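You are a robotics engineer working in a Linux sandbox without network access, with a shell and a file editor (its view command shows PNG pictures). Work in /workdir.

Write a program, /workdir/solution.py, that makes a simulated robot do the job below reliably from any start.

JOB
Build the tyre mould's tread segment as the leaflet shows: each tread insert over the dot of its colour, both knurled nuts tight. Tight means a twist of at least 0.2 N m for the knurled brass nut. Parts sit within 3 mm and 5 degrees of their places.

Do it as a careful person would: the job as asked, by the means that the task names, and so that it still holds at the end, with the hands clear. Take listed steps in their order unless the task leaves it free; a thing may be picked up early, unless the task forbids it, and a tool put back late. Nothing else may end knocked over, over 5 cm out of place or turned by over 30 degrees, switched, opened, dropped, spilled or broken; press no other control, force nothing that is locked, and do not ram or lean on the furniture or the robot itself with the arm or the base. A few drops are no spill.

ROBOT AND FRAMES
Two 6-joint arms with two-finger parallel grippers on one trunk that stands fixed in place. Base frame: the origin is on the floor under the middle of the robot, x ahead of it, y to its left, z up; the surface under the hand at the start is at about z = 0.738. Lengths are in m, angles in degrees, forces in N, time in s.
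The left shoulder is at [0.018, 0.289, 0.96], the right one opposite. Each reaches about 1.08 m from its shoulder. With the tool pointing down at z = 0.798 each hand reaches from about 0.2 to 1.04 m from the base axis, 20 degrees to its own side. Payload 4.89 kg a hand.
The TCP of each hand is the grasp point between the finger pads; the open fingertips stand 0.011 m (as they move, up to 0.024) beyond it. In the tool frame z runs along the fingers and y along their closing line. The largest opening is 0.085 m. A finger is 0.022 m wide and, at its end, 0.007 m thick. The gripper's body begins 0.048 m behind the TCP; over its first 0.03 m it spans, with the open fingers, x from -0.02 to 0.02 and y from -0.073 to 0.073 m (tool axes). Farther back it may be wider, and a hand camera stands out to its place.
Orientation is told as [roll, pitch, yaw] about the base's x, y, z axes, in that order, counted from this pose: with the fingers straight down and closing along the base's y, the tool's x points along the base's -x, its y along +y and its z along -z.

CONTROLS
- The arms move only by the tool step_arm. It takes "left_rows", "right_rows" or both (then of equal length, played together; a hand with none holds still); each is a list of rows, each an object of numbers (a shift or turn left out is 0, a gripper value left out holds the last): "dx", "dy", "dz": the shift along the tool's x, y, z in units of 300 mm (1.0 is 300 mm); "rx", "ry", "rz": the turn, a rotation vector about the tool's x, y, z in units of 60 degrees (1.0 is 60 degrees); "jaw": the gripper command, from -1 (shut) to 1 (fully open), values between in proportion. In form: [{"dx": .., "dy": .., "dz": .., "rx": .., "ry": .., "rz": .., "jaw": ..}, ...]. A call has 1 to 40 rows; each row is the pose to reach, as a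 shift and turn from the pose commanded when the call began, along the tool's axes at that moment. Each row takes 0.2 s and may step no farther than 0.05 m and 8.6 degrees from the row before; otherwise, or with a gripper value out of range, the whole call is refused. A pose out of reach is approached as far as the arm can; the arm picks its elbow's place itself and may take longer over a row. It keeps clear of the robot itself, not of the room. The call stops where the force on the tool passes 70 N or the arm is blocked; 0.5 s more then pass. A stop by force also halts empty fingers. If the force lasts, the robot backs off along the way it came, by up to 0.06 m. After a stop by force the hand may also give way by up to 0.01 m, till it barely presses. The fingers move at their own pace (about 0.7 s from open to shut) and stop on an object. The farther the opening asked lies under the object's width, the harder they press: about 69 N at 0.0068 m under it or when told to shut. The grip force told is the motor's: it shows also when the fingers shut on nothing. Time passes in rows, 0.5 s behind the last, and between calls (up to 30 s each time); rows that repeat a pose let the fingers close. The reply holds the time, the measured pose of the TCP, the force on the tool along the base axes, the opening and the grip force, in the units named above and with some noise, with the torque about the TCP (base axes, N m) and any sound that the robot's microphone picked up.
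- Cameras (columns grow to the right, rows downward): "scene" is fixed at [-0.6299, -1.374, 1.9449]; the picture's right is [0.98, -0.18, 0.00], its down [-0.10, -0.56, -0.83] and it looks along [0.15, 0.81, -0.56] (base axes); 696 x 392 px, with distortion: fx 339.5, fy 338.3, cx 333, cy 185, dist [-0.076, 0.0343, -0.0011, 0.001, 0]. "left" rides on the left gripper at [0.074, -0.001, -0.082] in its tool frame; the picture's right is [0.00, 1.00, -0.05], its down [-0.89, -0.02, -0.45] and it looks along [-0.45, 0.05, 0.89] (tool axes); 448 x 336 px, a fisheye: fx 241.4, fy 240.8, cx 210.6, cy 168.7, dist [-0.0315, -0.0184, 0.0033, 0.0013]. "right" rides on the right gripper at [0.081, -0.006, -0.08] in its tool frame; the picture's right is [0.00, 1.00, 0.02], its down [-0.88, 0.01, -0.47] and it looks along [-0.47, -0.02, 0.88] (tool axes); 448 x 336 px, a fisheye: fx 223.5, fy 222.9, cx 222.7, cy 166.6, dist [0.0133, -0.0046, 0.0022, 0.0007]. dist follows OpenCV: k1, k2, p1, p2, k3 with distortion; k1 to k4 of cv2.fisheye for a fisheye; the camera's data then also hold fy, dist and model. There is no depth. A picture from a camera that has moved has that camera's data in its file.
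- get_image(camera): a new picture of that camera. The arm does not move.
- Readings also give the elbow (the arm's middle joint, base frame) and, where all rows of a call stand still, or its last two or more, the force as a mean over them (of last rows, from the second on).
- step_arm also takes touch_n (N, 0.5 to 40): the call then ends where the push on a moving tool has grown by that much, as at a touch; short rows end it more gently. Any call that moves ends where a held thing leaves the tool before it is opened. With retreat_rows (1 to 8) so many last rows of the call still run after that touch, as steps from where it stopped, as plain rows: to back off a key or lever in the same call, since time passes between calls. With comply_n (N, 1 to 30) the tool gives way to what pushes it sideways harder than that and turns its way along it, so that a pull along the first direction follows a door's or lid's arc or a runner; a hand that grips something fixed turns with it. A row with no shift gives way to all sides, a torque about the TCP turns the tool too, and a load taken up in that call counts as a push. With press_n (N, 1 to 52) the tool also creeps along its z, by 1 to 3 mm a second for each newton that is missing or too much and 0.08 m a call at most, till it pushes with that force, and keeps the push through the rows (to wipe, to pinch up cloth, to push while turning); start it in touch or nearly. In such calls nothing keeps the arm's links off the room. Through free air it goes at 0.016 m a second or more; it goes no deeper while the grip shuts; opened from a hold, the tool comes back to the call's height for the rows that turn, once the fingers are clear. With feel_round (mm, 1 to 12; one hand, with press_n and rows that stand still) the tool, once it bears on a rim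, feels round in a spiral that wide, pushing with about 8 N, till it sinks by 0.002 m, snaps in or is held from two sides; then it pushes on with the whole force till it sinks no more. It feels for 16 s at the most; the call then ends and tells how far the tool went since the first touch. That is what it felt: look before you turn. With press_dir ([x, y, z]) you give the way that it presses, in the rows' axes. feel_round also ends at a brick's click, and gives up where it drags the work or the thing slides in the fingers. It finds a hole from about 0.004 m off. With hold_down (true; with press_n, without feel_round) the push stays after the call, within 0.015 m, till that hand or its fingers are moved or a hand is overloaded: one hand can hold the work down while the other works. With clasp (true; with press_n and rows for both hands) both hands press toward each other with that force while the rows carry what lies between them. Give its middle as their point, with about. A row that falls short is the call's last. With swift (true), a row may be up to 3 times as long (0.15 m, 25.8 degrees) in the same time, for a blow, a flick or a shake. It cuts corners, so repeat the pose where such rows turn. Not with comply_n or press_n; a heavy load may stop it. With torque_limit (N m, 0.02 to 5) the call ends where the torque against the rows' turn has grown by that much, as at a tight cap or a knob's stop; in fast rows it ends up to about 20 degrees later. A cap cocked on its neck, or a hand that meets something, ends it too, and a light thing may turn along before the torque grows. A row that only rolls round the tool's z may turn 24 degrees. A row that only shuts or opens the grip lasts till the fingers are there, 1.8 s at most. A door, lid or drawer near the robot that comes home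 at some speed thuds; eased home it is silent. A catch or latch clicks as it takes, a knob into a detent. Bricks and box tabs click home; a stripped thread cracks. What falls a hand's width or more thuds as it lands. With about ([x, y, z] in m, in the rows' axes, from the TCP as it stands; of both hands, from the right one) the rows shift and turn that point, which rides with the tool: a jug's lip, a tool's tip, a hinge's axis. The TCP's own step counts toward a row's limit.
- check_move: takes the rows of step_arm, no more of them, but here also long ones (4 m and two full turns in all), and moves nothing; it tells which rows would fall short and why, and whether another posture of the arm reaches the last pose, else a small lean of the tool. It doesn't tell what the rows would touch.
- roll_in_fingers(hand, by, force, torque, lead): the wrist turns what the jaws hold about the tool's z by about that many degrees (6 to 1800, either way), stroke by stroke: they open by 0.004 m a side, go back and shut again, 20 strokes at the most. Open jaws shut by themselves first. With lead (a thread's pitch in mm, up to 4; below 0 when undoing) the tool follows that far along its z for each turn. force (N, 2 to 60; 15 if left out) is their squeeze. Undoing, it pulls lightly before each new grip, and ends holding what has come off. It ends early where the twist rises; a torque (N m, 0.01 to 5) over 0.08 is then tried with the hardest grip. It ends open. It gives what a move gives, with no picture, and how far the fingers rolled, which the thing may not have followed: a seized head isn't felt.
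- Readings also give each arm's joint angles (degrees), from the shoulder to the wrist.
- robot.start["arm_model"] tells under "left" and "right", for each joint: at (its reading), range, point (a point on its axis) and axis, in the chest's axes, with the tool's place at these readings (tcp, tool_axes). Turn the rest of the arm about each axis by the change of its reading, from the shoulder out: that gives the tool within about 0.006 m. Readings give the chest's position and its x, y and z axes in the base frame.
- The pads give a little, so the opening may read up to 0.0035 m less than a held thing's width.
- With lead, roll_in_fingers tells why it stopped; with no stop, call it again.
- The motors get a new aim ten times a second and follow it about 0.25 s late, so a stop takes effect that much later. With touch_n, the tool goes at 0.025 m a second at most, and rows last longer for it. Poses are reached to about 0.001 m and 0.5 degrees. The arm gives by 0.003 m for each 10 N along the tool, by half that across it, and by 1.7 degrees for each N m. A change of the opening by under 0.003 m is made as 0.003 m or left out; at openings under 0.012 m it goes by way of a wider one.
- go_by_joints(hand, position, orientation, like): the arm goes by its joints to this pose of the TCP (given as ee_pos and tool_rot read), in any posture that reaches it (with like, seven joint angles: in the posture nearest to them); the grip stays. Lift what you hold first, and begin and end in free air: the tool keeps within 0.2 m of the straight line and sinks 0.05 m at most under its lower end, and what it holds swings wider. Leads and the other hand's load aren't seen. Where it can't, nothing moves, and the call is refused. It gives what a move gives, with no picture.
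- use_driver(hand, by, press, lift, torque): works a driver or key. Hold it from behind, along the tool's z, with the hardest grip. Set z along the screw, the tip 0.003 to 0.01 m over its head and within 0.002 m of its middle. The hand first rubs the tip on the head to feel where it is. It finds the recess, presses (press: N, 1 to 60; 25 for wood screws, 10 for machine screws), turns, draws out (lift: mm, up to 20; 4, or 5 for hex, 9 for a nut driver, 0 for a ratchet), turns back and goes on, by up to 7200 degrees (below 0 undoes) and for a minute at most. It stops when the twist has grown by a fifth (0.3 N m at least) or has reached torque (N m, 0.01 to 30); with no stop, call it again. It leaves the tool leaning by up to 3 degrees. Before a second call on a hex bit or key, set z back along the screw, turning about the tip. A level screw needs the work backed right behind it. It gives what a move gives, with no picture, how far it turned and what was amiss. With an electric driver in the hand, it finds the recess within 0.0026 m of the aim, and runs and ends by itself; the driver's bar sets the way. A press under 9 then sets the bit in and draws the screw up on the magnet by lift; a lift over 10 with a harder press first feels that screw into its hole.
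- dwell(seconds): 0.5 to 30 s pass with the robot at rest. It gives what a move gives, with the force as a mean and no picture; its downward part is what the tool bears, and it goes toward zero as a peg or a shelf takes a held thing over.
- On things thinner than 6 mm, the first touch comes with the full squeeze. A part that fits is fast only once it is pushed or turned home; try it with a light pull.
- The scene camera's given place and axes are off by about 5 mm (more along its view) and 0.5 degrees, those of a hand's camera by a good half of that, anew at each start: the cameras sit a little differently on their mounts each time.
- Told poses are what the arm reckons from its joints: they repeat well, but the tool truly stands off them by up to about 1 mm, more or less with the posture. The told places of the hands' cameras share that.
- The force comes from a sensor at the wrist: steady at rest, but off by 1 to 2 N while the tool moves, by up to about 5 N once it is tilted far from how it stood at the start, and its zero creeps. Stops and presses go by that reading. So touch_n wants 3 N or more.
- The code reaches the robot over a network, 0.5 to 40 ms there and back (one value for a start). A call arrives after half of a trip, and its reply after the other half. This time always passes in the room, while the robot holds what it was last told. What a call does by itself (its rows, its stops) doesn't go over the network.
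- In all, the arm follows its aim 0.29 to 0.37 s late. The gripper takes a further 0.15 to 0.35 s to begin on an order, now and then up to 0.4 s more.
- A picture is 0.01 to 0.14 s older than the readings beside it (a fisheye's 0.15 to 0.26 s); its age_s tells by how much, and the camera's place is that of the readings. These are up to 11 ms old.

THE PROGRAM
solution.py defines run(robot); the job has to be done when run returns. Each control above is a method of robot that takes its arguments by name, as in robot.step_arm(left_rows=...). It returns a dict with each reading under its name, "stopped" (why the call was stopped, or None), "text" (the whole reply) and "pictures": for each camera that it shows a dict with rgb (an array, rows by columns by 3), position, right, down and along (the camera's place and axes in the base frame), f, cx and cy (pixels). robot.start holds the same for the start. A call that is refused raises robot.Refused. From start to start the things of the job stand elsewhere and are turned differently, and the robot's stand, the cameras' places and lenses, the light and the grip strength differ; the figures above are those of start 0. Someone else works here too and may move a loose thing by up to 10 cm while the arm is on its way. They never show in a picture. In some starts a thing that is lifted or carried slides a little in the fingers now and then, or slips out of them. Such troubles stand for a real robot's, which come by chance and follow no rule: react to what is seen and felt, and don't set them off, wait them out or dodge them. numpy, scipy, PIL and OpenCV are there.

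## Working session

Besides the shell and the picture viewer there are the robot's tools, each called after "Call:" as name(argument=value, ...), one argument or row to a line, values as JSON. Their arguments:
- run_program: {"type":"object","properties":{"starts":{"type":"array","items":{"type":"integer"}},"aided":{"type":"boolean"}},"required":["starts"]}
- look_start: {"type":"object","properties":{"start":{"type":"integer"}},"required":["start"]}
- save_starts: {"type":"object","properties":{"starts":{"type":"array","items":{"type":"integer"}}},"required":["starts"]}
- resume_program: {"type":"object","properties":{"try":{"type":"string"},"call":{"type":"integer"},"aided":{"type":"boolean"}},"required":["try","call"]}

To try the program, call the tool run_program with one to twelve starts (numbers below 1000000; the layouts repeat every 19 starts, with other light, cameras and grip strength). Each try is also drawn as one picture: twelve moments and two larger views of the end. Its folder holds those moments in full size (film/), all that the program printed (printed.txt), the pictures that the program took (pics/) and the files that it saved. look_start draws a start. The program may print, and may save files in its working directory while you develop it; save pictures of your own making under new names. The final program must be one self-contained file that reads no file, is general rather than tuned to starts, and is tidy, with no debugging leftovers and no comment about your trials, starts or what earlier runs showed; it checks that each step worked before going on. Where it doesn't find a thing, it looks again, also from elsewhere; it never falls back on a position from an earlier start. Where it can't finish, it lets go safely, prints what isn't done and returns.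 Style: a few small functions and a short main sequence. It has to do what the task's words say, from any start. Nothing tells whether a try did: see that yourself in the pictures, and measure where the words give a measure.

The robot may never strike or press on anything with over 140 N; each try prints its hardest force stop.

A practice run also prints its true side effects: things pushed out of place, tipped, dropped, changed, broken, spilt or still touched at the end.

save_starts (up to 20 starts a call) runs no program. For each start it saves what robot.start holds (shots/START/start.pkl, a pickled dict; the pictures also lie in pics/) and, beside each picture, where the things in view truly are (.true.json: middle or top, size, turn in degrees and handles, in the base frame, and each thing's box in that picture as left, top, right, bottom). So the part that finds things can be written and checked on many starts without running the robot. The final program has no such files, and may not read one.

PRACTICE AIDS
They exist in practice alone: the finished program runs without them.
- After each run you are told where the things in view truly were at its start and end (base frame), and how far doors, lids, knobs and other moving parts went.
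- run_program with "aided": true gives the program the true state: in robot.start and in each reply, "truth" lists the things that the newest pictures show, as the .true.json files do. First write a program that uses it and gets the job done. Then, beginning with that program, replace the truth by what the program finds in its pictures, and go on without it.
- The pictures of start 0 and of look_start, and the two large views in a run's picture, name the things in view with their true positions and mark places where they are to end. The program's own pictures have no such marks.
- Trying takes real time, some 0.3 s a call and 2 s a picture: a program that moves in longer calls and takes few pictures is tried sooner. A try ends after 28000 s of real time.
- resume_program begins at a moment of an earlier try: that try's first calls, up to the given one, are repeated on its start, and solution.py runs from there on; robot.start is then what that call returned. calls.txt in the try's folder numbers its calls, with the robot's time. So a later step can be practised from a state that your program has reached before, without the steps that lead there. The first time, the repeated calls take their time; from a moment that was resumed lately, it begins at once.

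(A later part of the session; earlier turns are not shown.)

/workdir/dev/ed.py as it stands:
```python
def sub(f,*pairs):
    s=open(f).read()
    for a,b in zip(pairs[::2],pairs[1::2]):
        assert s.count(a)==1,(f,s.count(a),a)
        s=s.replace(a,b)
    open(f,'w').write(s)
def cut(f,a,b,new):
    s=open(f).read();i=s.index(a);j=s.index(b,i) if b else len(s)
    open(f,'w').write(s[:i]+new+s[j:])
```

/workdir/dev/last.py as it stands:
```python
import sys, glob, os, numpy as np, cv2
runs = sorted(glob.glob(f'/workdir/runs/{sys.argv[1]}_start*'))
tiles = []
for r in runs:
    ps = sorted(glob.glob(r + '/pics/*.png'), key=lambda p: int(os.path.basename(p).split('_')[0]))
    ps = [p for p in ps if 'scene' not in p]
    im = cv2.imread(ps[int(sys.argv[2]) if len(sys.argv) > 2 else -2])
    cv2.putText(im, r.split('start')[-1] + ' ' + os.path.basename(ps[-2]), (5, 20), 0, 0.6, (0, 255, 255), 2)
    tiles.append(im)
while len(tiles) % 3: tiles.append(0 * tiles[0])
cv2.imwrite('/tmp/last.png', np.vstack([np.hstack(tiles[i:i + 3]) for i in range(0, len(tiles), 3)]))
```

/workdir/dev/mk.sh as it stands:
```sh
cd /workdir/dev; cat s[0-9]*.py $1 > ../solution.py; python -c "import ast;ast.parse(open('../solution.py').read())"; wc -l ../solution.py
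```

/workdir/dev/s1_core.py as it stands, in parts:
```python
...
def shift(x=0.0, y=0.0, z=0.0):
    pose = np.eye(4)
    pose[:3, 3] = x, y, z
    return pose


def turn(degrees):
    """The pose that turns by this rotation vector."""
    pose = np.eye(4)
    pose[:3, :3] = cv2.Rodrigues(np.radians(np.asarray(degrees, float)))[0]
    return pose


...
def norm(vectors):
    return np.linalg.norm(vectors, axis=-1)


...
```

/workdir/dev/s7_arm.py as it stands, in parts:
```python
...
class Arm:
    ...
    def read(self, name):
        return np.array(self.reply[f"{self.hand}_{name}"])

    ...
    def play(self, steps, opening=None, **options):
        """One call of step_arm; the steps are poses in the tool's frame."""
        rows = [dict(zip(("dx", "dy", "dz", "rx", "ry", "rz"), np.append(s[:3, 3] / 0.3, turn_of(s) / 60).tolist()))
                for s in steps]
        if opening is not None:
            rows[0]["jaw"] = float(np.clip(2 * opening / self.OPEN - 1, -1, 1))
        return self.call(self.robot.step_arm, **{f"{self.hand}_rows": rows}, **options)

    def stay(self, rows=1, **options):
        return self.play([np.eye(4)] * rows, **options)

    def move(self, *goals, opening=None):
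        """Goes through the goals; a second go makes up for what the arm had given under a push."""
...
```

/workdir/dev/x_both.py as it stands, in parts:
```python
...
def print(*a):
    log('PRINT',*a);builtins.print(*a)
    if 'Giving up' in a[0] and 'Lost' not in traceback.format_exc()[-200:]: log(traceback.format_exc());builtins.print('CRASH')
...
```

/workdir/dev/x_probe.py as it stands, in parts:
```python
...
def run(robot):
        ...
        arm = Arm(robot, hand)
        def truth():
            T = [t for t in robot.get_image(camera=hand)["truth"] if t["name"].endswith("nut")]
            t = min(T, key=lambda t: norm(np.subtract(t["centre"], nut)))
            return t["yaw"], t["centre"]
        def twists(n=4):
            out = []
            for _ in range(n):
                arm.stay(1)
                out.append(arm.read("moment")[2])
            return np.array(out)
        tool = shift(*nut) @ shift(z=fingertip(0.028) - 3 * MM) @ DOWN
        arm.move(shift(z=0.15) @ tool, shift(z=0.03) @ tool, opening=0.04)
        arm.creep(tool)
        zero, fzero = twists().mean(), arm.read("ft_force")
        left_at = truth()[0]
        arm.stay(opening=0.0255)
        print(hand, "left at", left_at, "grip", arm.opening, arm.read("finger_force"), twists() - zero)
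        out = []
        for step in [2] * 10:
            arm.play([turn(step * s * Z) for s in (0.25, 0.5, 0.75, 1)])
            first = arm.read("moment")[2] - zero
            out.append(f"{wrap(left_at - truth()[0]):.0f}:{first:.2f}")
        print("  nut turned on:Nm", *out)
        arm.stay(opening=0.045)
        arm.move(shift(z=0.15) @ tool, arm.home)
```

Call:
resume_program(
  try="018_start2003",
  call=599,
  aided=true,
)

```text
start 2003: the program crashed; ended at 1432 s after 7 calls; force stops 0; side effects: the hand isn't clear of segment shoulder; picture: runs/021_start2003/film.png
truly, at the start (base frame, m): red-dot tread insert middle [0.762, 0.182, 0.777], turned -51.0 degrees; brass stud pin middle [0.497, -0.049, 0.759], turned 155.0 degrees; yellow-dot tread insert middle [0.552, 0.289, 0.773], turned -2.0 degrees; brass stud pin middle [0.703, -0.206, 0.771], turned 107.0 degrees; green-dot tread insert middle [0.7, 0.315, 0.771], turned -77.0 degrees; blue-dot tread insert middle [0.677, 0.168, 0.773], turned -82.0 degrees; brass stud pin middle [0.478, -0.224, 0.759], turned -113.0 degrees; white-dot tread insert middle [0.651, 0.25, 0.777], turned -69.0 degrees; brass stud pin middle [0.529, -0.247, 0.771], turned 179.0 degrees; steel dowel middle [0.536, -0.278, 0.772], turned -167.0 degrees; steel dowel middle [0.493, -0.267, 0.76], turned 176.0 degrees; steel dowel middle [0.782, -0.175, 0.772], turned 89.0 degrees; steel dowel middle [0.725, -0.353, 0.772], turned 5.0 degrees; blue shoulder plate middle [0.534, 0.09, 0.783], turned -153.0 degrees; black end clamp middle [0.785, -0.314, 0.78], turned -159.0 degrees; blue shoulder plate middle [0.568, -0.164, 0.783], turned 94.0 degrees
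truly, at the end (base frame, m): red-dot tread insert middle [0.676, 0.044, 0.798], turned -88.0 degrees; brass stud pin middle [0.68, -0.11, 0.812], turned -173.0 degrees; yellow-dot tread insert middle [0.677, 0.007, 0.794], turned -88.0 degrees; brass stud pin middle [0.676, 0.044, 0.812], turned 153.0 degrees; green-dot tread insert middle [0.677, -0.032, 0.792], turned -89.0 degrees; blue-dot tread insert middle [0.678, -0.073, 0.795], turned -88.0 degrees; brass stud pin middle [0.678, -0.074, 0.805], turned -33.0 degrees; white-dot tread insert middle [0.68, -0.111, 0.798], turned -89.0 degrees; brass stud pin middle [0.677, 0.007, 0.804], turned -46.0 degrees; blue shoulder plate middle [0.714, -0.031, 0.804], turned 91.0 degrees; black end clamp middle [0.681, -0.146, 0.802], turned -88.0 degrees; blue shoulder plate middle [0.641, -0.032, 0.804], turned 92.0 degrees; black end clamp middle [0.674, 0.082, 0.802], turned 92.0 degrees; knurled brass nut middle [0.68, -0.151, 0.831], turned -99.0 degrees; knurled brass nut middle [0.675, 0.088, 0.831], turned 160.0 degrees; mould carrier middle [0.677, -0.032, 0.795], turned -89.0 degrees
Traceback (most recent call last):
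  File "solution.py", line 1348, in run
    left_at = truth()[0]
              ~~~~~^^
  File "solution.py", line 1336, in truth
    t = min(T, key=lambda t: norm(np.subtract(t["centre"], nut)))
ValueError: min() iterable argument is empty
```

Call:
resume_program(
  try="018_start2004",
  call=620,
  aided=true,
)

```text
start 2004: the program crashed; ended at 1480 s after 8 calls; force stops 0; side effects: the hand isn't clear of segment insert red; picture: runs/022_start2004/film.png
truly, at the start (base frame, m): red-dot tread insert middle [0.632, 0.116, 0.774], turned 39.0 degrees; brass stud pin middle [0.638, -0.214, 0.768], turned -11.0 degrees; yellow-dot tread insert middle [0.488, 0.165, 0.77], turned 117.0 degrees; brass stud pin middle [0.418, -0.148, 0.768], turned -152.0 degrees; green-dot tread insert middle [0.512, 0.253, 0.763], turned -88.0 degrees; blue-dot tread insert middle [0.555, 0.19, 0.77], turned 87.0 degrees; brass stud pin middle [0.486, -0.35, 0.768], turned 0.0 degrees; white-dot tread insert middle [0.514, 0.101, 0.774], turned -176.0 degrees; brass stud pin middle [0.672, -0.382, 0.757], turned -45.0 degrees; steel dowel middle [0.409, -0.438, 0.769], turned -97.0 degrees; steel dowel middle [0.371, -0.396, 0.757], turned 112.0 degrees; steel dowel middle [0.39, -0.17, 0.748], turned -135.0 degrees; steel dowel middle [0.403, -0.397, 0.769], turned 111.0 degrees; blue shoulder plate middle [0.469, 0.001, 0.78], turned 95.0 degrees; black end clamp middle [0.594, -0.425, 0.777], turned -12.0 degrees; blue shoulder plate middle [0.457, -0.214, 0.78], turned 100.0 degrees
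truly, at the end (base frame, m): red-dot tread insert middle [0.577, -0.046, 0.795], turned -94.0 degrees; brass stud pin middle [0.577, -0.046, 0.808], turned 77.0 degrees; yellow-dot tread insert middle [0.574, -0.082, 0.791], turned -94.0 degrees; brass stud pin middle [0.568, -0.161, 0.801], turned -83.0 degrees; green-dot tread insert middle [0.572, -0.121, 0.789], turned -94.0 degrees; blue-dot tread insert middle [0.568, -0.161, 0.792], turned -94.0 degrees; brass stud pin middle [0.574, -0.082, 0.801], turned 87.0 degrees; white-dot tread insert middle [0.566, -0.198, 0.795], turned -94.0 degrees; brass stud pin middle [0.566, -0.198, 0.809], turned 56.0 degrees; blue shoulder plate middle [0.607, -0.123, 0.801], turned 86.0 degrees; black end clamp middle [0.564, -0.233, 0.798], turned -93.0 degrees; blue shoulder plate middle [0.536, -0.118, 0.801], turned 86.0 degrees; black end clamp middle [0.579, -0.008, 0.798], turned 86.0 degrees; knurled brass nut middle [0.579, -0.003, 0.827], turned -2.0 degrees; knurled brass nut middle [0.564, -0.238, 0.827], turned 20.0 degrees; mould carrier middle [0.571, -0.12, 0.792], turned -94.0 degrees
Traceback (most recent call last):
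  File "solution.py", line 1348, in run
    left_at = truth()[0]
              ~~~~~^^
  File "solution.py", line 1336, in truth
    t = min(T, key=lambda t: norm(np.subtract(t["centre"], nut)))
ValueError: min() iterable argument is empty
```

Call:
resume_program(
  try="018_start2005",
  call=613,
  aided=true,
)

```text
start 2005: the program crashed; ended at 1391 s after 8 calls; force stops 0; side effects: the hand isn't clear of segment pin; picture: runs/023_start2005/film.png
truly, at the start (base frame, m): red-dot tread insert middle [0.537, 0.291, 0.765], turned -15.0 degrees; brass stud pin middle [0.519, -0.3, 0.76], turned 66.0 degrees; yellow-dot tread insert middle [0.417, 0.259, 0.761], turned -68.0 degrees; brass stud pin middle [0.708, -0.042, 0.76], turned 75.0 degrees; green-dot tread insert middle [0.617, 0.296, 0.759], turned 111.0 degrees; blue-dot tread insert middle [0.561, 0.199, 0.761], turned -95.0 degrees; brass stud pin middle [0.443, -0.118, 0.748], turned 126.0 degrees; white-dot tread insert middle [0.636, 0.223, 0.765], turned -69.0 degrees; brass stud pin middle [0.446, -0.268, 0.748], turned -46.0 degrees; steel dowel middle [0.473, -0.267, 0.749], turned -13.0 degrees; steel dowel middle [0.42, -0.238, 0.749], turned 120.0 degrees; steel dowel middle [0.705, -0.177, 0.76], turned -135.0 degrees; steel dowel middle [0.735, -0.188, 0.749], turned -155.0 degrees; blue shoulder plate middle [0.455, 0.116, 0.77], turned 93.0 degrees; black end clamp middle [0.428, -0.189, 0.757], turned 32.0 degrees; blue shoulder plate middle [0.501, -0.127, 0.77], turned 113.0 degrees
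truly, at the end (base frame, m): red-dot tread insert middle [0.592, 0.066, 0.785], turned -84.0 degrees; brass stud pin middle [0.592, 0.066, 0.798], turned 161.0 degrees; yellow-dot tread insert middle [0.596, 0.031, 0.782], turned -82.0 degrees; brass stud pin middle [0.596, 0.031, 0.791], turned 158.0 degrees; green-dot tread insert middle [0.601, -0.006, 0.78], turned -83.0 degrees; blue-dot tread insert middle [0.606, -0.045, 0.782], turned -83.0 degrees; brass stud pin middle [0.609, -0.081, 0.799], turned -138.0 degrees; white-dot tread insert middle [0.61, -0.08, 0.785], turned -83.0 degrees; brass stud pin middle [0.606, -0.045, 0.791], turned 51.0 degrees; blue shoulder plate middle [0.635, -0.002, 0.791], turned 97.0 degrees; black end clamp middle [0.614, -0.113, 0.789], turned -83.0 degrees; blue shoulder plate middle [0.566, -0.01, 0.791], turned -83.0 degrees; black end clamp middle [0.588, 0.101, 0.789], turned 97.0 degrees; knurled brass nut middle [0.615, -0.119, 0.817], turned 68.0 degrees; knurled brass nut middle [0.587, 0.107, 0.817], turned 47.0 degrees; mould carrier middle [0.601, -0.006, 0.782], turned -83.0 degrees
Traceback (most recent call last):
  File "solution.py", line 1348, in run
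    left_at = truth()[0]
              ~~~~~^^
  File "solution.py", line 1336, in truth
    t = min(T, key=lambda t: norm(np.subtract(t["centre"], nut)))
ValueError: min() iterable argument is empty
```

```bash
cd /workdir/dev; python - <<'EOF'
from ed import *
cut('x_probe.py', '        def truth():', '        def twists', '''        def truth():
            T = [t for t in robot.get_image(camera=hand)["truth"] if t["name"].endswith("nut")
                 and norm(np.subtract(t["centre"], nut)) < 0.03]
            return T[0]["yaw"] if T else np.nan
''')
cut('x_probe.py', '        left_at = truth()', None, '''        arm.stay(opening=0.0255)
        print(hand, "grip", arm.opening, arm.read("finger_force"), twists() - zero)
        out, yaw0 = [], arm.read("tool_rot")[2]
        for step in [2] * 10:
            arm.play([turn(step * s * Z) for s in (0.25, 0.5, 0.75, 1)])
            first = arm.read("moment")[2] - zero
            out.append(f"{yaw0 - arm.read('tool_rot')[2]:.1f}:{first:.2f}")
            if first > 0.3:
                break
        print("  hand turned:Nm", *out)
        arm.stay(opening=0.045)
        seen = []
        for up in (0.04, 0.1, 0.15):
            arm.move(shift(z=up) @ tool)
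            seen.append(truth())
        print("  nut now at", seen)
        if hand == "left":
            arm.move(arm.home)
''')
EOF
bash mk.sh x_probe.py
```

```text
1365 ../solution.py
```

Call:
resume_program(
  try="018_start2005",
  call=613,
  aided=true,
)

```text
start 2005: the program ran to its end; ended at 1449 s after 52 calls; force stops 0; side effects: none; picture: runs/024_start2005/film.png
truly, at the start (base frame, m): red-dot tread insert middle [0.537, 0.291, 0.765], turned -15.0 degrees; brass stud pin middle [0.519, -0.3, 0.76], turned 66.0 degrees; yellow-dot tread insert middle [0.417, 0.259, 0.761], turned -68.0 degrees; brass stud pin middle [0.708, -0.042, 0.76], turned 75.0 degrees; green-dot tread insert middle [0.617, 0.296, 0.759], turned 111.0 degrees; blue-dot tread insert middle [0.561, 0.199, 0.761], turned -95.0 degrees; brass stud pin middle [0.443, -0.118, 0.748], turned 126.0 degrees; white-dot tread insert middle [0.636, 0.223, 0.765], turned -69.0 degrees; brass stud pin middle [0.446, -0.268, 0.748], turned -46.0 degrees; steel dowel middle [0.473, -0.267, 0.749], turned -13.0 degrees; steel dowel middle [0.42, -0.238, 0.749], turned 120.0 degrees; steel dowel middle [0.705, -0.177, 0.76], turned -135.0 degrees; steel dowel middle [0.735, -0.188, 0.749], turned -155.0 degrees; blue shoulder plate middle [0.455, 0.116, 0.77], turned 93.0 degrees; black end clamp middle [0.428, -0.189, 0.757], turned 32.0 degrees; blue shoulder plate middle [0.501, -0.127, 0.77], turned 113.0 degrees
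truly, at the end (base frame, m): red-dot tread insert middle [0.592, 0.066, 0.785], turned -84.0 degrees; brass stud pin middle [0.592, 0.066, 0.798], turned 161.0 degrees; yellow-dot tread insert middle [0.596, 0.03, 0.782], turned -83.0 degrees; brass stud pin middle [0.596, 0.03, 0.791], turned 158.0 degrees; green-dot tread insert middle [0.601, -0.006, 0.78], turned -83.0 degrees; blue-dot tread insert middle [0.606, -0.046, 0.782], turned -83.0 degrees; brass stud pin middle [0.609, -0.081, 0.799], turned -138.0 degrees; white-dot tread insert middle [0.61, -0.081, 0.785], turned -83.0 degrees; brass stud pin middle [0.606, -0.046, 0.791], turned 51.0 degrees; blue shoulder plate middle [0.635, -0.002, 0.791], turned 97.0 degrees; black end clamp middle [0.614, -0.114, 0.789], turned -83.0 degrees; blue shoulder plate middle [0.566, -0.01, 0.791], turned -83.0 degrees; black end clamp middle [0.588, 0.101, 0.789], turned 97.0 degrees; knurled brass nut middle [0.615, -0.12, 0.817], turned 68.0 degrees; knurled brass nut middle [0.587, 0.107, 0.817], turned 47.0 degrees; mould carrier middle [0.601, -0.006, 0.782], turned -83.0 degrees
left grip 0.0279 24.4 [-0.08 -0.06 -0.07 -0.08]
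  hand turned:Nm 1.2:0.24 3.3:0.22 5.3:0.22 7.4:0.21 9.5:0.17 11.7:0.15 13.8:0.12 15.7:0.09 17.9:0.04 19.9:-0.02
  nut now at [47.0, 47.0, 47.0]
right grip 0.0264 2.7 [0.02 0.   0.02 0.02]
  hand turned:Nm 2.0:0.11 3.5:0.27 5.2:0.42
  nut now at [68.0, 68.0, 68.0]
```

Call:
resume_program(
  try="018_start2004",
  call=620,
  aided=true,
)

```text
start 2004: the program ran to its end; ended at 1524 s after 43 calls; force stops 0; side effects: none; picture: runs/025_start2004/film.png
truly, at the start (base frame, m): red-dot tread insert middle [0.632, 0.116, 0.774], turned 39.0 degrees; brass stud pin middle [0.638, -0.214, 0.768], turned -11.0 degrees; yellow-dot tread insert middle [0.488, 0.165, 0.77], turned 117.0 degrees; brass stud pin middle [0.418, -0.148, 0.768], turned -152.0 degrees; green-dot tread insert middle [0.512, 0.253, 0.763], turned -88.0 degrees; blue-dot tread insert middle [0.555, 0.19, 0.77], turned 87.0 degrees; brass stud pin middle [0.486, -0.35, 0.768], turned 0.0 degrees; white-dot tread insert middle [0.514, 0.101, 0.774], turned -176.0 degrees; brass stud pin middle [0.672, -0.382, 0.757], turned -45.0 degrees; steel dowel middle [0.409, -0.438, 0.769], turned -97.0 degrees; steel dowel middle [0.371, -0.396, 0.757], turned 112.0 degrees; steel dowel middle [0.39, -0.17, 0.748], turned -135.0 degrees; steel dowel middle [0.403, -0.397, 0.769], turned 111.0 degrees; blue shoulder plate middle [0.469, 0.001, 0.78], turned 95.0 degrees; black end clamp middle [0.594, -0.425, 0.777], turned -12.0 degrees; blue shoulder plate middle [0.457, -0.214, 0.78], turned 100.0 degrees
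truly, at the end (base frame, m): red-dot tread insert middle [0.577, -0.046, 0.795], turned -94.0 degrees; brass stud pin middle [0.577, -0.046, 0.808], turned 77.0 degrees; yellow-dot tread insert middle [0.574, -0.082, 0.791], turned -94.0 degrees; brass stud pin middle [0.569, -0.161, 0.801], turned -83.0 degrees; green-dot tread insert middle [0.572, -0.121, 0.789], turned -94.0 degrees; blue-dot tread insert middle [0.568, -0.161, 0.792], turned -94.0 degrees; brass stud pin middle [0.574, -0.082, 0.801], turned 87.0 degrees; white-dot tread insert middle [0.566, -0.198, 0.795], turned -94.0 degrees; brass stud pin middle [0.566, -0.198, 0.809], turned 56.0 degrees; blue shoulder plate middle [0.607, -0.123, 0.801], turned 86.0 degrees; black end clamp middle [0.564, -0.233, 0.798], turned -93.0 degrees; blue shoulder plate middle [0.536, -0.118, 0.801], turned 86.0 degrees; black end clamp middle [0.579, -0.008, 0.798], turned 86.0 degrees; knurled brass nut middle [0.579, -0.003, 0.827], turned -2.0 degrees; knurled brass nut middle [0.564, -0.238, 0.827], turned 18.0 degrees; mould carrier middle [0.571, -0.121, 0.792], turned -94.0 degrees
left grip 0.0292 28.9 [-0.12 -0.1   0.1  -0.07]
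  hand turned:Nm 1.2:0.36
  nut now at [-2.0, -2.0, -2.0]
right grip 0.0273 14.0 [-0.05 -0.05 -0.02 -0.09]
  hand turned:Nm 1.7:0.11 3.4:0.28 4.9:0.49
  nut now at [18.0, 18.0, 18.0]
```

Call:
resume_program(
  try="018_start2003",
  call=599,
  aided=true,
)

```text
start 2003: the program ran to its end; ended at 1474 s after 40 calls; force stops 0; side effects: none; picture: runs/026_start2003/film.png
truly, at the start (base frame, m): red-dot tread insert middle [0.762, 0.182, 0.777], turned -51.0 degrees; brass stud pin middle [0.497, -0.049, 0.759], turned 155.0 degrees; yellow-dot tread insert middle [0.552, 0.289, 0.773], turned -2.0 degrees; brass stud pin middle [0.703, -0.206, 0.771], turned 107.0 degrees; green-dot tread insert middle [0.7, 0.315, 0.771], turned -77.0 degrees; blue-dot tread insert middle [0.677, 0.168, 0.773], turned -82.0 degrees; brass stud pin middle [0.478, -0.224, 0.759], turned -113.0 degrees; white-dot tread insert middle [0.651, 0.25, 0.777], turned -69.0 degrees; brass stud pin middle [0.529, -0.247, 0.771], turned 179.0 degrees; steel dowel middle [0.536, -0.278, 0.772], turned -167.0 degrees; steel dowel middle [0.493, -0.267, 0.76], turned 176.0 degrees; steel dowel middle [0.782, -0.175, 0.772], turned 89.0 degrees; steel dowel middle [0.725, -0.353, 0.772], turned 5.0 degrees; blue shoulder plate middle [0.534, 0.09, 0.783], turned -153.0 degrees; black end clamp middle [0.785, -0.314, 0.78], turned -159.0 degrees; blue shoulder plate middle [0.568, -0.164, 0.783], turned 94.0 degrees
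truly, at the end (base frame, m): red-dot tread insert middle [0.676, 0.044, 0.798], turned -88.0 degrees; brass stud pin middle [0.68, -0.11, 0.812], turned -173.0 degrees; yellow-dot tread insert middle [0.677, 0.007, 0.794], turned -88.0 degrees; brass stud pin middle [0.676, 0.044, 0.812], turned 153.0 degrees; green-dot tread insert middle [0.677, -0.032, 0.792], turned -89.0 degrees; blue-dot tread insert middle [0.678, -0.073, 0.795], turned -88.0 degrees; brass stud pin middle [0.678, -0.074, 0.805], turned -33.0 degrees; white-dot tread insert middle [0.68, -0.111, 0.798], turned -89.0 degrees; brass stud pin middle [0.677, 0.007, 0.804], turned -46.0 degrees; blue shoulder plate middle [0.714, -0.031, 0.804], turned 91.0 degrees; black end clamp middle [0.681, -0.146, 0.802], turned -88.0 degrees; blue shoulder plate middle [0.641, -0.032, 0.804], turned 92.0 degrees; black end clamp middle [0.674, 0.082, 0.802], turned 92.0 degrees; knurled brass nut middle [0.68, -0.151, 0.831], turned -101.0 degrees; knurled brass nut middle [0.675, 0.088, 0.831], turned 160.0 degrees; mould carrier middle [0.677, -0.032, 0.795], turned -89.0 degrees
left grip 0.0276 17.8 [0.04 0.1  0.08 0.04]
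  hand turned:Nm 1.5:0.45
  nut now at [160.0, 160.0, 160.0]
right grip 0.0292 30.5 [-0.07 -0.09  0.07  0.2 ]
  hand turned:Nm 1.4:0.40
  nut now at [-101.0, -101.0, -101.0]
```

```bash
cd /workdir/dev; bash mk.sh; md5sum ../solution.py final_018.py
```

```text
1321 ../solution.py
9d280571b8059a0496c14014d413baf6  ../solution.py
9d280571b8059a0496c14014d413baf6  final_018.py
```

Call:
run_program(
  starts=[2012,2013,2014,2015,2016,2017,2018],
)

```text
start 2012: the program ran to its end; ended at 1733 s after 732 calls; force stops 0; side effects: none; picture: runs/027_start2012/film.png
truly, at the start (base frame, m): red-dot tread insert middle [0.856, 0.172, 0.766], turned 10.0 degrees; yellow-dot tread insert middle [0.647, 0.231, 0.768], turned 116.0 degrees; brass stud pin middle [0.745, -0.243, 0.766], turned -136.0 degrees; green-dot tread insert middle [0.78, 0.246, 0.766], turned 41.0 degrees; blue-dot tread insert middle [0.583, 0.277, 0.768], turned -91.0 degrees; brass stud pin middle [0.708, -0.264, 0.766], turned 99.0 degrees; white-dot tread insert middle [0.676, 0.295, 0.771], turned -116.0 degrees; brass stud pin middle [0.656, -0.223, 0.748], turned -63.0 degrees; steel dowel middle [0.62, -0.229, 0.756], turned 27.0 degrees; steel dowel middle [0.683, -0.188, 0.767], turned -178.0 degrees; blue shoulder plate middle [0.608, 0.059, 0.777], turned -84.0 degrees; black end clamp middle [0.997, -0.22, 0.763], turned 179.0 degrees; blue shoulder plate middle [0.652, -0.108, 0.777], turned -15.0 degrees; black end clamp middle [0.888, -0.191, 0.775], turned -93.0 degrees; knurled brass nut middle [0.651, -0.29, 0.75], turned -158.0 degrees; knurled brass nut middle [0.692, -0.318, 0.761], turned -153.0 degrees
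truly, at the end (base frame, m): red-dot tread insert middle [0.752, 0.077, 0.792], turned -77.0 degrees; brass stud pin middle [0.777, -0.031, 0.798], turned 69.0 degrees; yellow-dot tread insert middle [0.76, 0.043, 0.788], turned -77.0 degrees; brass stud pin middle [0.752, 0.077, 0.805], turned -35.0 degrees; green-dot tread insert middle [0.769, 0.007, 0.786], turned -77.0 degrees; blue-dot tread insert middle [0.777, -0.031, 0.789], turned -77.0 degrees; brass stud pin middle [0.76, 0.043, 0.798], turned -158.0 degrees; white-dot tread insert middle [0.786, -0.065, 0.792], turned -78.0 degrees; brass stud pin middle [0.786, -0.065, 0.805], turned 90.0 degrees; blue shoulder plate middle [0.802, 0.015, 0.798], turned -77.0 degrees; black end clamp middle [0.793, -0.098, 0.795], turned -77.0 degrees; blue shoulder plate middle [0.735, 0.0, 0.798], turned 103.0 degrees; black end clamp middle [0.744, 0.112, 0.795], turned 103.0 degrees; knurled brass nut middle [0.742, 0.117, 0.823], turned -137.0 degrees
Trying again: the fingers did not find the pin.
The tread segment is built and both nuts are tight.

start 2013: the program ran to its end; ended at 1755 s after 770 calls; force stops 0; side effects: none; picture: runs/027_start2013/film.png
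truly, at the start (base frame, m): red-dot tread insert middle [0.365, 0.416, 0.767], turned -6.0 degrees; brass stud pin middle [0.373, -0.28, 0.767], turned -173.0 degrees; yellow-dot tread insert middle [0.457, 0.227, 0.769], turned -1.0 degrees; brass stud pin middle [0.639, 0.01, 0.756], turned -5.0 degrees; green-dot tread insert middle [0.58, 0.291, 0.767], turned 3.0 degrees; blue-dot tread insert middle [0.381, 0.313, 0.769], turned 93.0 degrees; brass stud pin middle [0.417, -0.248, 0.767], turned -24.0 degrees; white-dot tread insert middle [0.476, 0.319, 0.772], turned 121.0 degrees; brass stud pin middle [0.629, -0.06, 0.756], turned -47.0 degrees; steel dowel middle [0.425, -0.179, 0.768], turned -161.0 degrees; steel dowel middle [0.645, -0.133, 0.757], turned -84.0 degrees; steel dowel middle [0.609, -0.097, 0.768], turned -161.0 degrees; blue shoulder plate middle [0.407, 0.147, 0.778], turned 81.0 degrees; black end clamp middle [0.567, -0.173, 0.776], turned 96.0 degrees; blue shoulder plate middle [0.371, -0.045, 0.778], turned -31.0 degrees; black end clamp middle [0.684, -0.27, 0.764], turned 158.0 degrees
truly, at the end (base frame, m): red-dot tread insert middle [0.513, 0.123, 0.793], turned -90.0 degrees; brass stud pin middle [0.513, -0.026, 0.807], turned -79.0 degrees; yellow-dot tread insert middle [0.513, 0.087, 0.79], turned -90.0 degrees; brass stud pin middle [0.514, 0.087, 0.799], turned -95.0 degrees; green-dot tread insert middle [0.513, 0.05, 0.788], turned -90.0 degrees; blue-dot tread insert middle [0.513, 0.01, 0.79], turned -90.0 degrees; brass stud pin middle [0.513, 0.123, 0.806], turned 66.0 degrees; white-dot tread insert middle [0.513, -0.025, 0.793], turned -90.0 degrees; brass stud pin middle [0.514, 0.01, 0.799], turned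 31.0 degrees; blue shoulder plate middle [0.549, 0.05, 0.799], turned 90.0 degrees; black end clamp middle [0.513, -0.06, 0.797], turned -90.0 degrees; blue shoulder plate middle [0.478, 0.05, 0.799], turned 90.0 degrees; black end clamp middle [0.514, 0.159, 0.797], turned 90.0 degrees; knurled brass nut middle [0.513, 0.164, 0.825], turned -14.0 degrees; knurled brass nut middle [0.514, -0.065, 0.825], turned -94.0 degrees; teal work t-shirt middle [0.657, 0.761, 0.758], its own corners (two of the hem, then the upper outer ends) [[0.608, 0.917, 0.756], [0.7, 0.92, 0.757], [0.756, 0.819, 0.757], [0.555, 0.814, 0.757]], the middle of its top edge [0.652, 0.944, 0.749], 29% lying open
Trying again: the nut did not go in.
Trying again: the nut did not go in.
Trying again: the nut did not go in.
The tread segment is built and both nuts are tight.

start 2014: the program ran to its end; ended at 1540 s after 646 calls; force stops 1, the hardest at 70 N; side effects: none; picture: runs/027_start2014/film.png
truly, at the start (base frame, m): red-dot tread insert middle [0.671, 0.267, 0.761], turned 156.0 degrees; brass stud pin middle [0.683, -0.245, 0.744], turned -108.0 degrees; yellow-dot tread insert middle [0.546, 0.229, 0.764], turned 171.0 degrees; brass stud pin middle [0.351, -0.342, 0.751], turned 167.0 degrees; green-dot tread insert middle [0.698, 0.067, 0.762], turned 85.0 degrees; blue-dot tread insert middle [0.604, 0.114, 0.764], turned 58.0 degrees; brass stud pin middle [0.346, -0.26, 0.751], turned -104.0 degrees; white-dot tread insert middle [0.624, 0.213, 0.768], turned 111.0 degrees; brass stud pin middle [0.349, -0.218, 0.751], turned 91.0 degrees; steel dowel middle [0.686, -0.177, 0.752], turned 43.0 degrees; steel dowel middle [0.561, -0.409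, 0.763], turned -8.0 degrees; steel dowel middle [0.646, -0.202, 0.763], turned -145.0 degrees; steel dowel middle [0.578, -0.264, 0.763], turned 138.0 degrees; blue shoulder plate middle [0.464, 0.126, 0.771], turned 28.0 degrees; black end clamp middle [0.667, -0.44, 0.759], turned -101.0 degrees; blue shoulder plate middle [0.416, -0.083, 0.771], turned -68.0 degrees
truly, at the end (base frame, m): red-dot tread insert middle [0.604, -0.027, 0.788], turned -104.0 degrees; brass stud pin middle [0.568, -0.171, 0.802], turned -161.0 degrees; yellow-dot tread insert middle [0.596, -0.062, 0.785], turned -104.0 degrees; brass stud pin middle [0.604, -0.027, 0.801], turned -102.0 degrees; green-dot tread insert middle [0.587, -0.098, 0.783], turned -104.0 degrees; blue-dot tread insert middle [0.577, -0.137, 0.785], turned -104.0 degrees; brass stud pin middle [0.596, -0.061, 0.794], turned -28.0 degrees; white-dot tread insert middle [0.568, -0.171, 0.788], turned -104.0 degrees; brass stud pin middle [0.577, -0.136, 0.795], turned 152.0 degrees; blue shoulder plate middle [0.553, -0.09, 0.794], turned -104.0 degrees; black end clamp middle [0.612, 0.009, 0.792], turned 77.0 degrees; blue shoulder plate middle [0.621, -0.106, 0.794], turned -104.0 degrees; black end clamp middle [0.561, -0.204, 0.792], turned -104.0 degrees; knurled brass nut middle [0.614, 0.014, 0.82], turned 22.0 degrees; knurled brass nut middle [0.559, -0.21, 0.82], turned 81.0 degrees
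The tread segment is built and both nuts are tight.

start 2015: the program ran to its end; ended at 1513 s after 655 calls; force stops 0; side effects: none; picture: runs/027_start2015/film.png
truly, at the start (base frame, m): red-dot tread insert middle [0.596, -0.33, 0.765], turned 87.0 degrees; brass stud pin middle [0.372, -0.145, 0.748], turned 161.0 degrees; yellow-dot tread insert middle [0.677, 0.218, 0.761], turned -163.0 degrees; brass stud pin middle [0.481, -0.252, 0.76], turned 148.0 degrees; green-dot tread insert middle [0.785, 0.248, 0.759], turned -95.0 degrees; blue-dot tread insert middle [0.654, 0.285, 0.762], turned -154.0 degrees; brass stud pin middle [0.668, -0.19, 0.76], turned -82.0 degrees; white-dot tread insert middle [0.596, 0.238, 0.765], turned -14.0 degrees; brass stud pin middle [0.345, -0.253, 0.748], turned -98.0 degrees; steel dowel middle [0.53, -0.02, 0.76], turned 98.0 degrees; steel dowel middle [0.716, -0.085, 0.749], turned -7.0 degrees; steel dowel middle [0.675, -0.249, 0.749], turned -85.0 degrees; steel dowel middle [0.686, -0.353, 0.749], turned -110.0 degrees; blue shoulder plate middle [0.513, 0.154, 0.771], turned 77.0 degrees; black end clamp middle [0.402, -0.036, 0.757], turned 162.0 degrees; blue shoulder plate middle [0.463, -0.118, 0.771], turned 68.0 degrees
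truly, at the end (base frame, m): red-dot tread insert middle [0.629, 0.065, 0.787], turned -104.0 degrees; brass stud pin middle [0.601, -0.051, 0.794], turned -93.0 degrees; yellow-dot tread insert middle [0.62, 0.028, 0.783], turned -104.0 degrees; brass stud pin middle [0.629, 0.065, 0.801], turned -121.0 degrees; green-dot tread insert middle [0.611, -0.01, 0.781], turned -104.0 degrees; blue-dot tread insert middle [0.601, -0.05, 0.784], turned -104.0 degrees; brass stud pin middle [0.62, 0.028, 0.793], turned -22.0 degrees; white-dot tread insert middle [0.591, -0.087, 0.787], turned -104.0 degrees; brass stud pin middle [0.591, -0.087, 0.801], turned -22.0 degrees; blue shoulder plate middle [0.576, -0.001, 0.793], turned 76.0 degrees; black end clamp middle [0.638, 0.101, 0.791], turned 76.0 degrees; blue shoulder plate middle [0.646, -0.019, 0.793], turned 76.0 degrees; black end clamp middle [0.583, -0.122, 0.791], turned -104.0 degrees; knurled brass nut middle [0.64, 0.107, 0.82], turned -62.0 degrees; knurled brass nut middle [0.581, -0.127, 0.82], turned -91.0 degrees
The tread segment is built and both nuts are tight.

start 2016: the program ran to its end; ended at 1387 s after 597 calls; force stops 0; side effects: none; picture: runs/027_start2016/film.png
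truly, at the start (base frame, m): red-dot tread insert middle [0.626, 0.16, 0.763], turned 35.0 degrees; brass stud pin middle [0.43, -0.202, 0.758], turned -138.0 degrees; yellow-dot tread insert middle [0.409, 0.168, 0.759], turned 69.0 degrees; brass stud pin middle [0.67, -0.107, 0.758], turned -174.0 degrees; green-dot tread insert middle [0.458, 0.318, 0.752], turned -174.0 degrees; blue-dot tread insert middle [0.5, 0.239, 0.76], turned 41.0 degrees; brass stud pin middle [0.403, -0.37, 0.746], turned 166.0 degrees; white-dot tread insert middle [0.546, 0.159, 0.763], turned 126.0 degrees; brass stud pin middle [0.401, -0.16, 0.746], turned 173.0 degrees; steel dowel middle [0.41, -0.302, 0.747], turned 82.0 degrees; steel dowel middle [0.495, -0.249, 0.758], turned 57.0 degrees; steel dowel middle [0.434, -0.23, 0.758], turned 82.0 degrees; steel dowel middle [0.683, -0.069, 0.747], turned -134.0 degrees; blue shoulder plate middle [0.477, 0.041, 0.769], turned 94.0 degrees; black end clamp middle [0.475, -0.352, 0.766], turned 145.0 degrees; blue shoulder plate middle [0.464, -0.182, 0.769], turned 91.0 degrees
truly, at the end (base frame, m): red-dot tread insert middle [0.566, 0.033, 0.784], turned -85.0 degrees; brass stud pin middle [0.575, -0.08, 0.79], turned 168.0 degrees; yellow-dot tread insert middle [0.569, -0.003, 0.78], turned -86.0 degrees; brass stud pin middle [0.566, 0.033, 0.797], turned -96.0 degrees; green-dot tread insert middle [0.572, -0.041, 0.778], turned -86.0 degrees; blue-dot tread insert middle [0.575, -0.08, 0.781], turned -85.0 degrees; brass stud pin middle [0.578, -0.116, 0.797], turned -85.0 degrees; white-dot tread insert middle [0.578, -0.116, 0.784], turned -85.0 degrees; brass stud pin middle [0.569, -0.003, 0.79], turned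 -108.0 degrees; blue shoulder plate middle [0.607, -0.038, 0.79], turned 94.0 degrees; black end clamp middle [0.563, 0.069, 0.787], turned 95.0 degrees; blue shoulder plate middle [0.537, -0.043, 0.79], turned 95.0 degrees; black end clamp middle [0.581, -0.151, 0.787], turned -85.0 degrees; knurled brass nut middle [0.562, 0.075, 0.816], turned 169.0 degrees; knurled brass nut middle [0.581, -0.156, 0.816], turned -44.0 degrees; teal work t-shirt middle [0.682, 0.677, 0.748], its own corners (two of the hem, then the upper outer ends) [[0.626, 0.831, 0.746], [0.718, 0.838, 0.747], [0.778, 0.739, 0.747], [0.578, 0.726, 0.747]], the middle of its top edge [0.67, 0.86, 0.739], 29% lying open
The tread segment is built and both nuts are tight.

start 2017: the program ran to its end; ended at 1841 s after 799 calls; force stops 0; side effects: none; picture: runs/027_start2017/film.png
truly, at the start (base frame, m): red-dot tread insert middle [0.528, 0.383, 0.769], turned -170.0 degrees; brass stud pin middle [0.455, 0.019, 0.769], turned 38.0 degrees; yellow-dot tread insert middle [0.488, 0.301, 0.77], turned -128.0 degrees; brass stud pin middle [0.62, -0.304, 0.769], turned -104.0 degrees; green-dot tread insert middle [0.72, 0.314, 0.768], turned 147.0 degrees; blue-dot tread insert middle [0.657, 0.248, 0.771], turned 47.0 degrees; brass stud pin middle [0.43, -0.206, 0.769], turned 135.0 degrees; white-dot tread insert middle [0.629, 0.315, 0.774], turned -30.0 degrees; brass stud pin middle [0.375, -0.243, 0.758], turned 141.0 degrees; steel dowel middle [0.694, -0.072, 0.769], turned -49.0 degrees; steel dowel middle [0.392, -0.009, 0.758], turned 50.0 degrees; steel dowel middle [0.359, -0.289, 0.758], turned -47.0 degrees; steel dowel middle [0.498, -0.248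, 0.769], turned -137.0 degrees; blue shoulder plate middle [0.503, 0.117, 0.78], turned -98.0 degrees; black end clamp middle [0.647, -0.214, 0.777], turned 94.0 degrees; blue shoulder plate middle [0.462, -0.09, 0.78], turned 82.0 degrees
truly, at the end (base frame, m): red-dot tread insert middle [0.613, 0.072, 0.794], turned -95.0 degrees; brass stud pin middle [0.61, 0.037, 0.8], turned -28.0 degrees; yellow-dot tread insert middle [0.61, 0.037, 0.791], turned -96.0 degrees; brass stud pin middle [0.613, 0.072, 0.807], turned -17.0 degrees; green-dot tread insert middle [0.607, 0.0, 0.789], turned -95.0 degrees; blue-dot tread insert middle [0.603, -0.039, 0.791], turned -95.0 degrees; brass stud pin middle [0.603, -0.039, 0.8], turned -152.0 degrees; white-dot tread insert middle [0.6, -0.074, 0.794], turned -95.0 degrees; brass stud pin middle [0.6, -0.074, 0.808], turned -151.0 degrees; blue shoulder plate middle [0.572, 0.003, 0.8], turned -95.0 degrees; black end clamp middle [0.597, -0.107, 0.798], turned -95.0 degrees; blue shoulder plate middle [0.641, -0.004, 0.8], turned 85.0 degrees; black end clamp middle [0.616, 0.108, 0.798], turned 85.0 degrees; knurled brass nut middle [0.616, 0.113, 0.825], turned -4.0 degrees; knurled brass nut middle [0.596, -0.113, 0.825], turned 138.0 degrees
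Trying again: the green slipped out of the fingers.
Trying again: the blue slipped out of the fingers.
Trying again: the white slipped out of the fingers.
The tread segment is built and both nuts are tight.

start 2018: the program ran to its end; ended at 1645 s after 716 calls; force stops 0; side effects: none; picture: runs/027_start2018/film.png
truly, at the start (base frame, m): red-dot tread insert middle [0.649, -0.245, 0.77], turned 163.0 degrees; brass stud pin middle [0.604, -0.266, 0.765], turned 20.0 degrees; yellow-dot tread insert middle [0.468, 0.232, 0.766], turned 137.0 degrees; brass stud pin middle [0.406, -0.279, 0.765], turned -175.0 degrees; green-dot tread insert middle [0.486, 0.301, 0.76], turned -41.0 degrees; blue-dot tread insert middle [0.498, 0.129, 0.766], turned 93.0 degrees; brass stud pin middle [0.377, -0.333, 0.753], turned -159.0 degrees; white-dot tread insert middle [0.666, 0.144, 0.77], turned -90.0 degrees; brass stud pin middle [0.356, -0.359, 0.753], turned 141.0 degrees; steel dowel middle [0.485, -0.268, 0.765], turned 17.0 degrees; steel dowel middle [0.629, -0.132, 0.765], turned -5.0 degrees; steel dowel middle [0.653, -0.377, 0.765], turned 35.0 degrees; steel dowel middle [0.686, -0.209, 0.745], turned -102.0 degrees; blue shoulder plate middle [0.431, 0.054, 0.776], turned 83.0 degrees; black end clamp middle [0.53, 0.195, 0.773], turned -59.0 degrees; blue shoulder plate middle [0.428, -0.16, 0.776], turned 77.0 degrees
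truly, at the end (base frame, m): red-dot tread insert middle [0.559, 0.007, 0.791], turned -91.0 degrees; brass stud pin middle [0.559, 0.007, 0.804], turned 110.0 degrees; yellow-dot tread insert middle [0.558, -0.029, 0.787], turned -91.0 degrees; brass stud pin middle [0.558, -0.029, 0.797], turned -146.0 degrees; green-dot tread insert middle [0.558, -0.067, 0.785], turned -91.0 degrees; blue-dot tread insert middle [0.556, -0.108, 0.788], turned -91.0 degrees; brass stud pin middle [0.556, -0.108, 0.797], turned -83.0 degrees; white-dot tread insert middle [0.556, -0.144, 0.791], turned -91.0 degrees; brass stud pin middle [0.556, -0.144, 0.805], turned -115.0 degrees; blue shoulder plate middle [0.594, -0.068, 0.797], turned 89.0 degrees; black end clamp middle [0.555, -0.179, 0.794], turned -92.0 degrees; blue shoulder plate middle [0.522, -0.066, 0.797], turned 89.0 degrees; black end clamp middle [0.561, 0.044, 0.794], turned 89.0 degrees; knurled brass nut middle [0.555, -0.184, 0.823], turned -70.0 degrees; knurled brass nut middle [0.56, 0.049, 0.823], turned 95.0 degrees
Trying again: the nut slipped out of the fingers.
The tread segment is built and both nuts are tight.
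```

```bash
cd /workdir/dev; python last.py 027 -2; md5sum ../solution.py ../runs/027_start2013/solution.py; tail -175 ../runs/027_start2013/calls.txt | awk '{n=$4; sub("step_arm","s",n); sub("get_image","I",n); sub("roll_in_fingers","ROLL",n); printf "%s:%s:%s ", $1,int($2),n}'
```

```text
9d280571b8059a0496c14014d413baf6  ../solution.py
9d280571b8059a0496c14014d413baf6  ../runs/027_start2013/solution.py
596:1242:s 597:1242:I 598:1247:s 599:1251:s 600:1252:s 601:1254:s 602:1255:s 603:1258:s 604:1258:I 605:1260:s 606:1261:s 607:1263:s 608:1264:s 609:1264:I 610:1271:s 611:1271:I 612:1276:s 613:1276:I 614:1278:s 615:1282:s 616:1285:s 617:1287:s 618:1288:s 619:1294:s 620:1298:s 621:1298:I 622:1300:s 623:1300:I 624:1302:s 625:1302:I 626:1307:s 627:1311:s 628:1311:I 629:1313:s 630:1313:I 631:1315:s 632:1315:I 633:1320:s 634:1324:s 635:1326:s 636:1327:s 637:1331:s 638:1331:I 639:1333:s 640:1334:s 641:1336:s 642:1336:I 643:1342:s 644:1342:I 645:1349:s 646:1349:I 647:1350:s 648:1354:s 649:1358:s 650:1359:s 651:1360:s 652:1364:s 653:1368:s 654:1368:I 655:1370:s 656:1370:I 657:1371:s 658:1371:I 659:1375:s 660:1375:I 661:1377:s 662:1377:I 663:1379:s 664:1379:I 665:1381:s 666:1381:I 667:1383:s 668:1383:I 669:1385:s 670:1385:I 671:1388:s 672:1388:I 673:1390:s 674:1390:I 675:1392:s 676:1392:I 677:1394:s 678:1394:I 679:1397:s 680:1401:s 681:1401:I 682:1403:s 683:1403:I 684:1405:s 685:1405:I 686:1407:s 687:1407:I 688:1409:s 689:1409:I 690:1411:s 691:1411:I 692:1414:s 693:1414:I 694:1416:s 695:1416:I 696:1418:s 697:1418:I 698:1420:s 699:1420:I 700:1427:s 701:1427:I 702:1429:s 703:1429:I 704:1431:s 705:1431:I 706:1438:s 707:1441:s 708:1443:s 709:1445:s 710:1449:s 711:1449:I 712:1450:s 713:1451:s 714:1453:s 715:1454:s 716:1454:I 717:1461:s 718:1461:I 719:1467:s 720:1467:I 721:1468:s 722:1472:s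 723:1476:s 724:1477:s 725:1478:s 726:1481:s 727:1485:s 728:1485:I 729:1487:s 730:1487:I 731:1489:s 732:1489:I 733:1494:s 734:1498:s 735:1498:I 736:1500:s 737:1500:I 738:1501:s 739:1501:I 740:1507:s 741:1511:s 742:1512:s 743:1514:s 744:1515:s 745:1519:s 746:1519:I 747:1521:s 748:1522:s 749:1524:s 750:1565:ROLL 751:1568:s 752:1568:I 753:1570:s 754:1570:I 755:1572:s 756:1572:I 757:1582:s 758:1586:s 759:1589:s 760:1591:s 761:1657:ROLL 762:1722:ROLL 763:1744:ROLL 764:1745:s 765:1745:I 766:1747:s 767:1747:I 768:1749:s 769:1749:I 770:1754:s 
```

View /tmp/last.png

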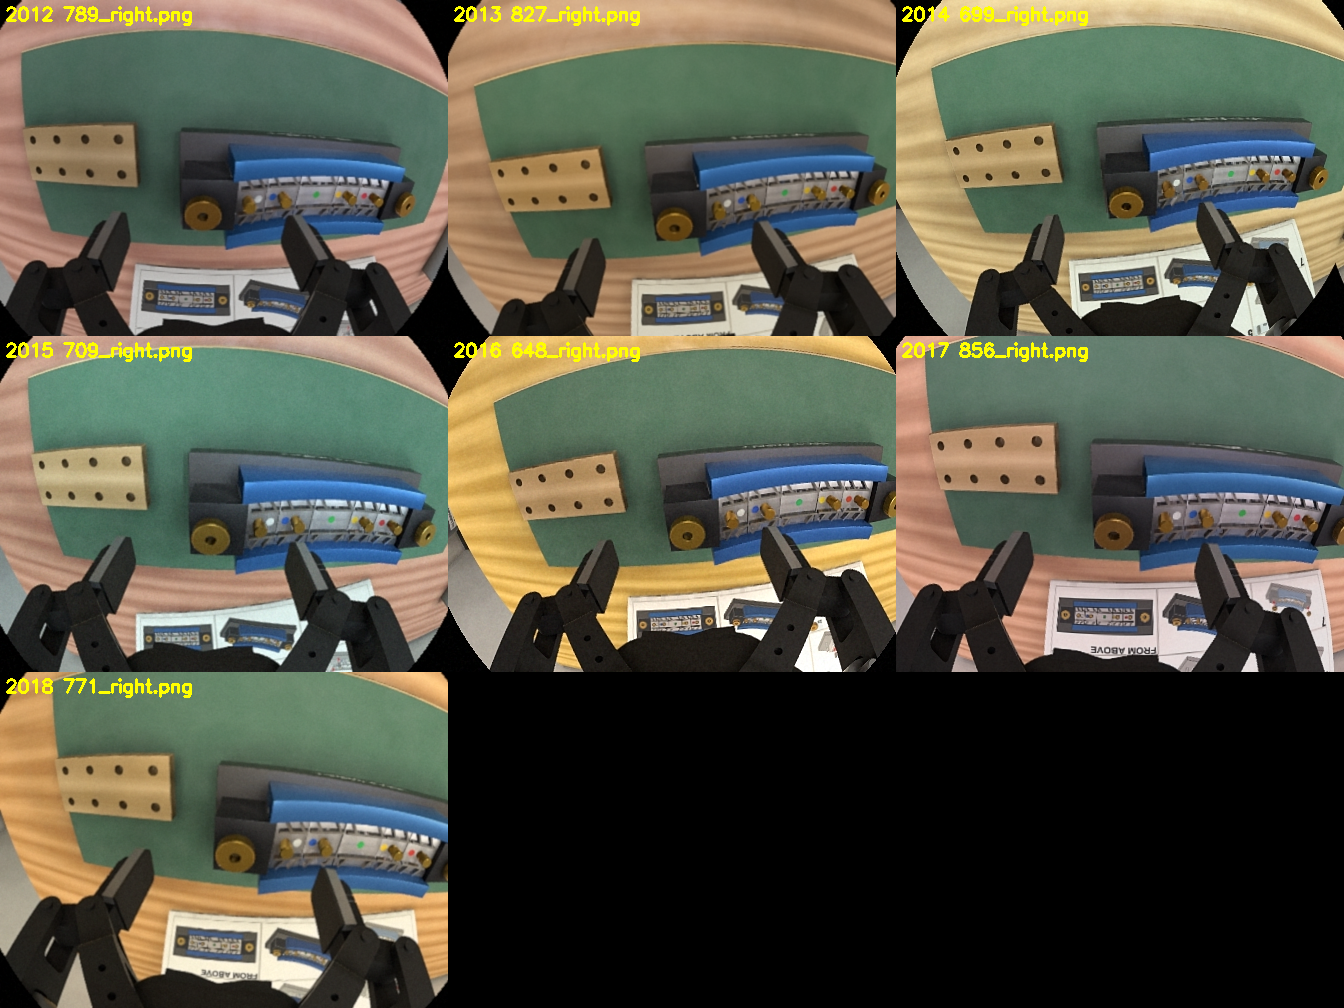

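```bash
cd /workdir/runs; for r in 016_* 017_*; do python - "$r" <<'EOF'
import sys, re
L = open(sys.argv[1] + '/log.txt').read().splitlines()
scale = [re.search(r'\] (0\.\d+|1\.\d+) \[', l).group(1) for l in L if '] bench' in l][0]
out, on = [], False
for l in L:
    if '== way' in l: on = 'way nut' in l
    if on and '  press' in l:
        m = re.search(r'press (\d+) +(\d?) *\[([^\]]*)\]', l)
        out.append(('f' if m.group(2) else '') + m.group(3).split()[2])
print(sys.argv[1], 'limit %.1f' % (9 * float(scale)), *out)
EOF
done
```

```text
016_start100 limit 8.5 -6.8 -6.2
016_start101 limit 8.7 -8.9 f-6.7 -9.1 f-6.8
016_start102 limit 8.5 -6.8 -6.2
016_start103 limit 8.9 -7.7 -8.1
016_start104 limit 8.8 -7.9 -7.7
016_start105 limit 8.5 -6. -7.9
016_start106 limit 8.8 -8. -7.7
016_start107 limit 8.6 -6.2 -6.5
016_start108 limit 8.7 -7.1 -7.
016_start109 limit 8.7 -5.7 -5.9
016_start110 limit 8.5 -7.6 -14.1 f-14.1 f-14.1 -13. f-13. f-13.3 -14.1 f-14. f-13.9 -7.3
016_start112 limit 8.4 -5.9 -6.1
017_start114 limit 8.6 -7.6 -7.5
017_start115 limit 9.0 -6.5 -4.3
017_start116 limit 8.6 -7.7 -7.
017_start117 limit 8.4 -8.3 -8.3
017_start118 limit 8.7 -7.9 -8.1
017_start130 limit 8.7 -7. -6.6
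017_start131 limit 8.4 -6.4 -6.6
017_start132 limit 8.5 -9. f-8.3 -8.3
```

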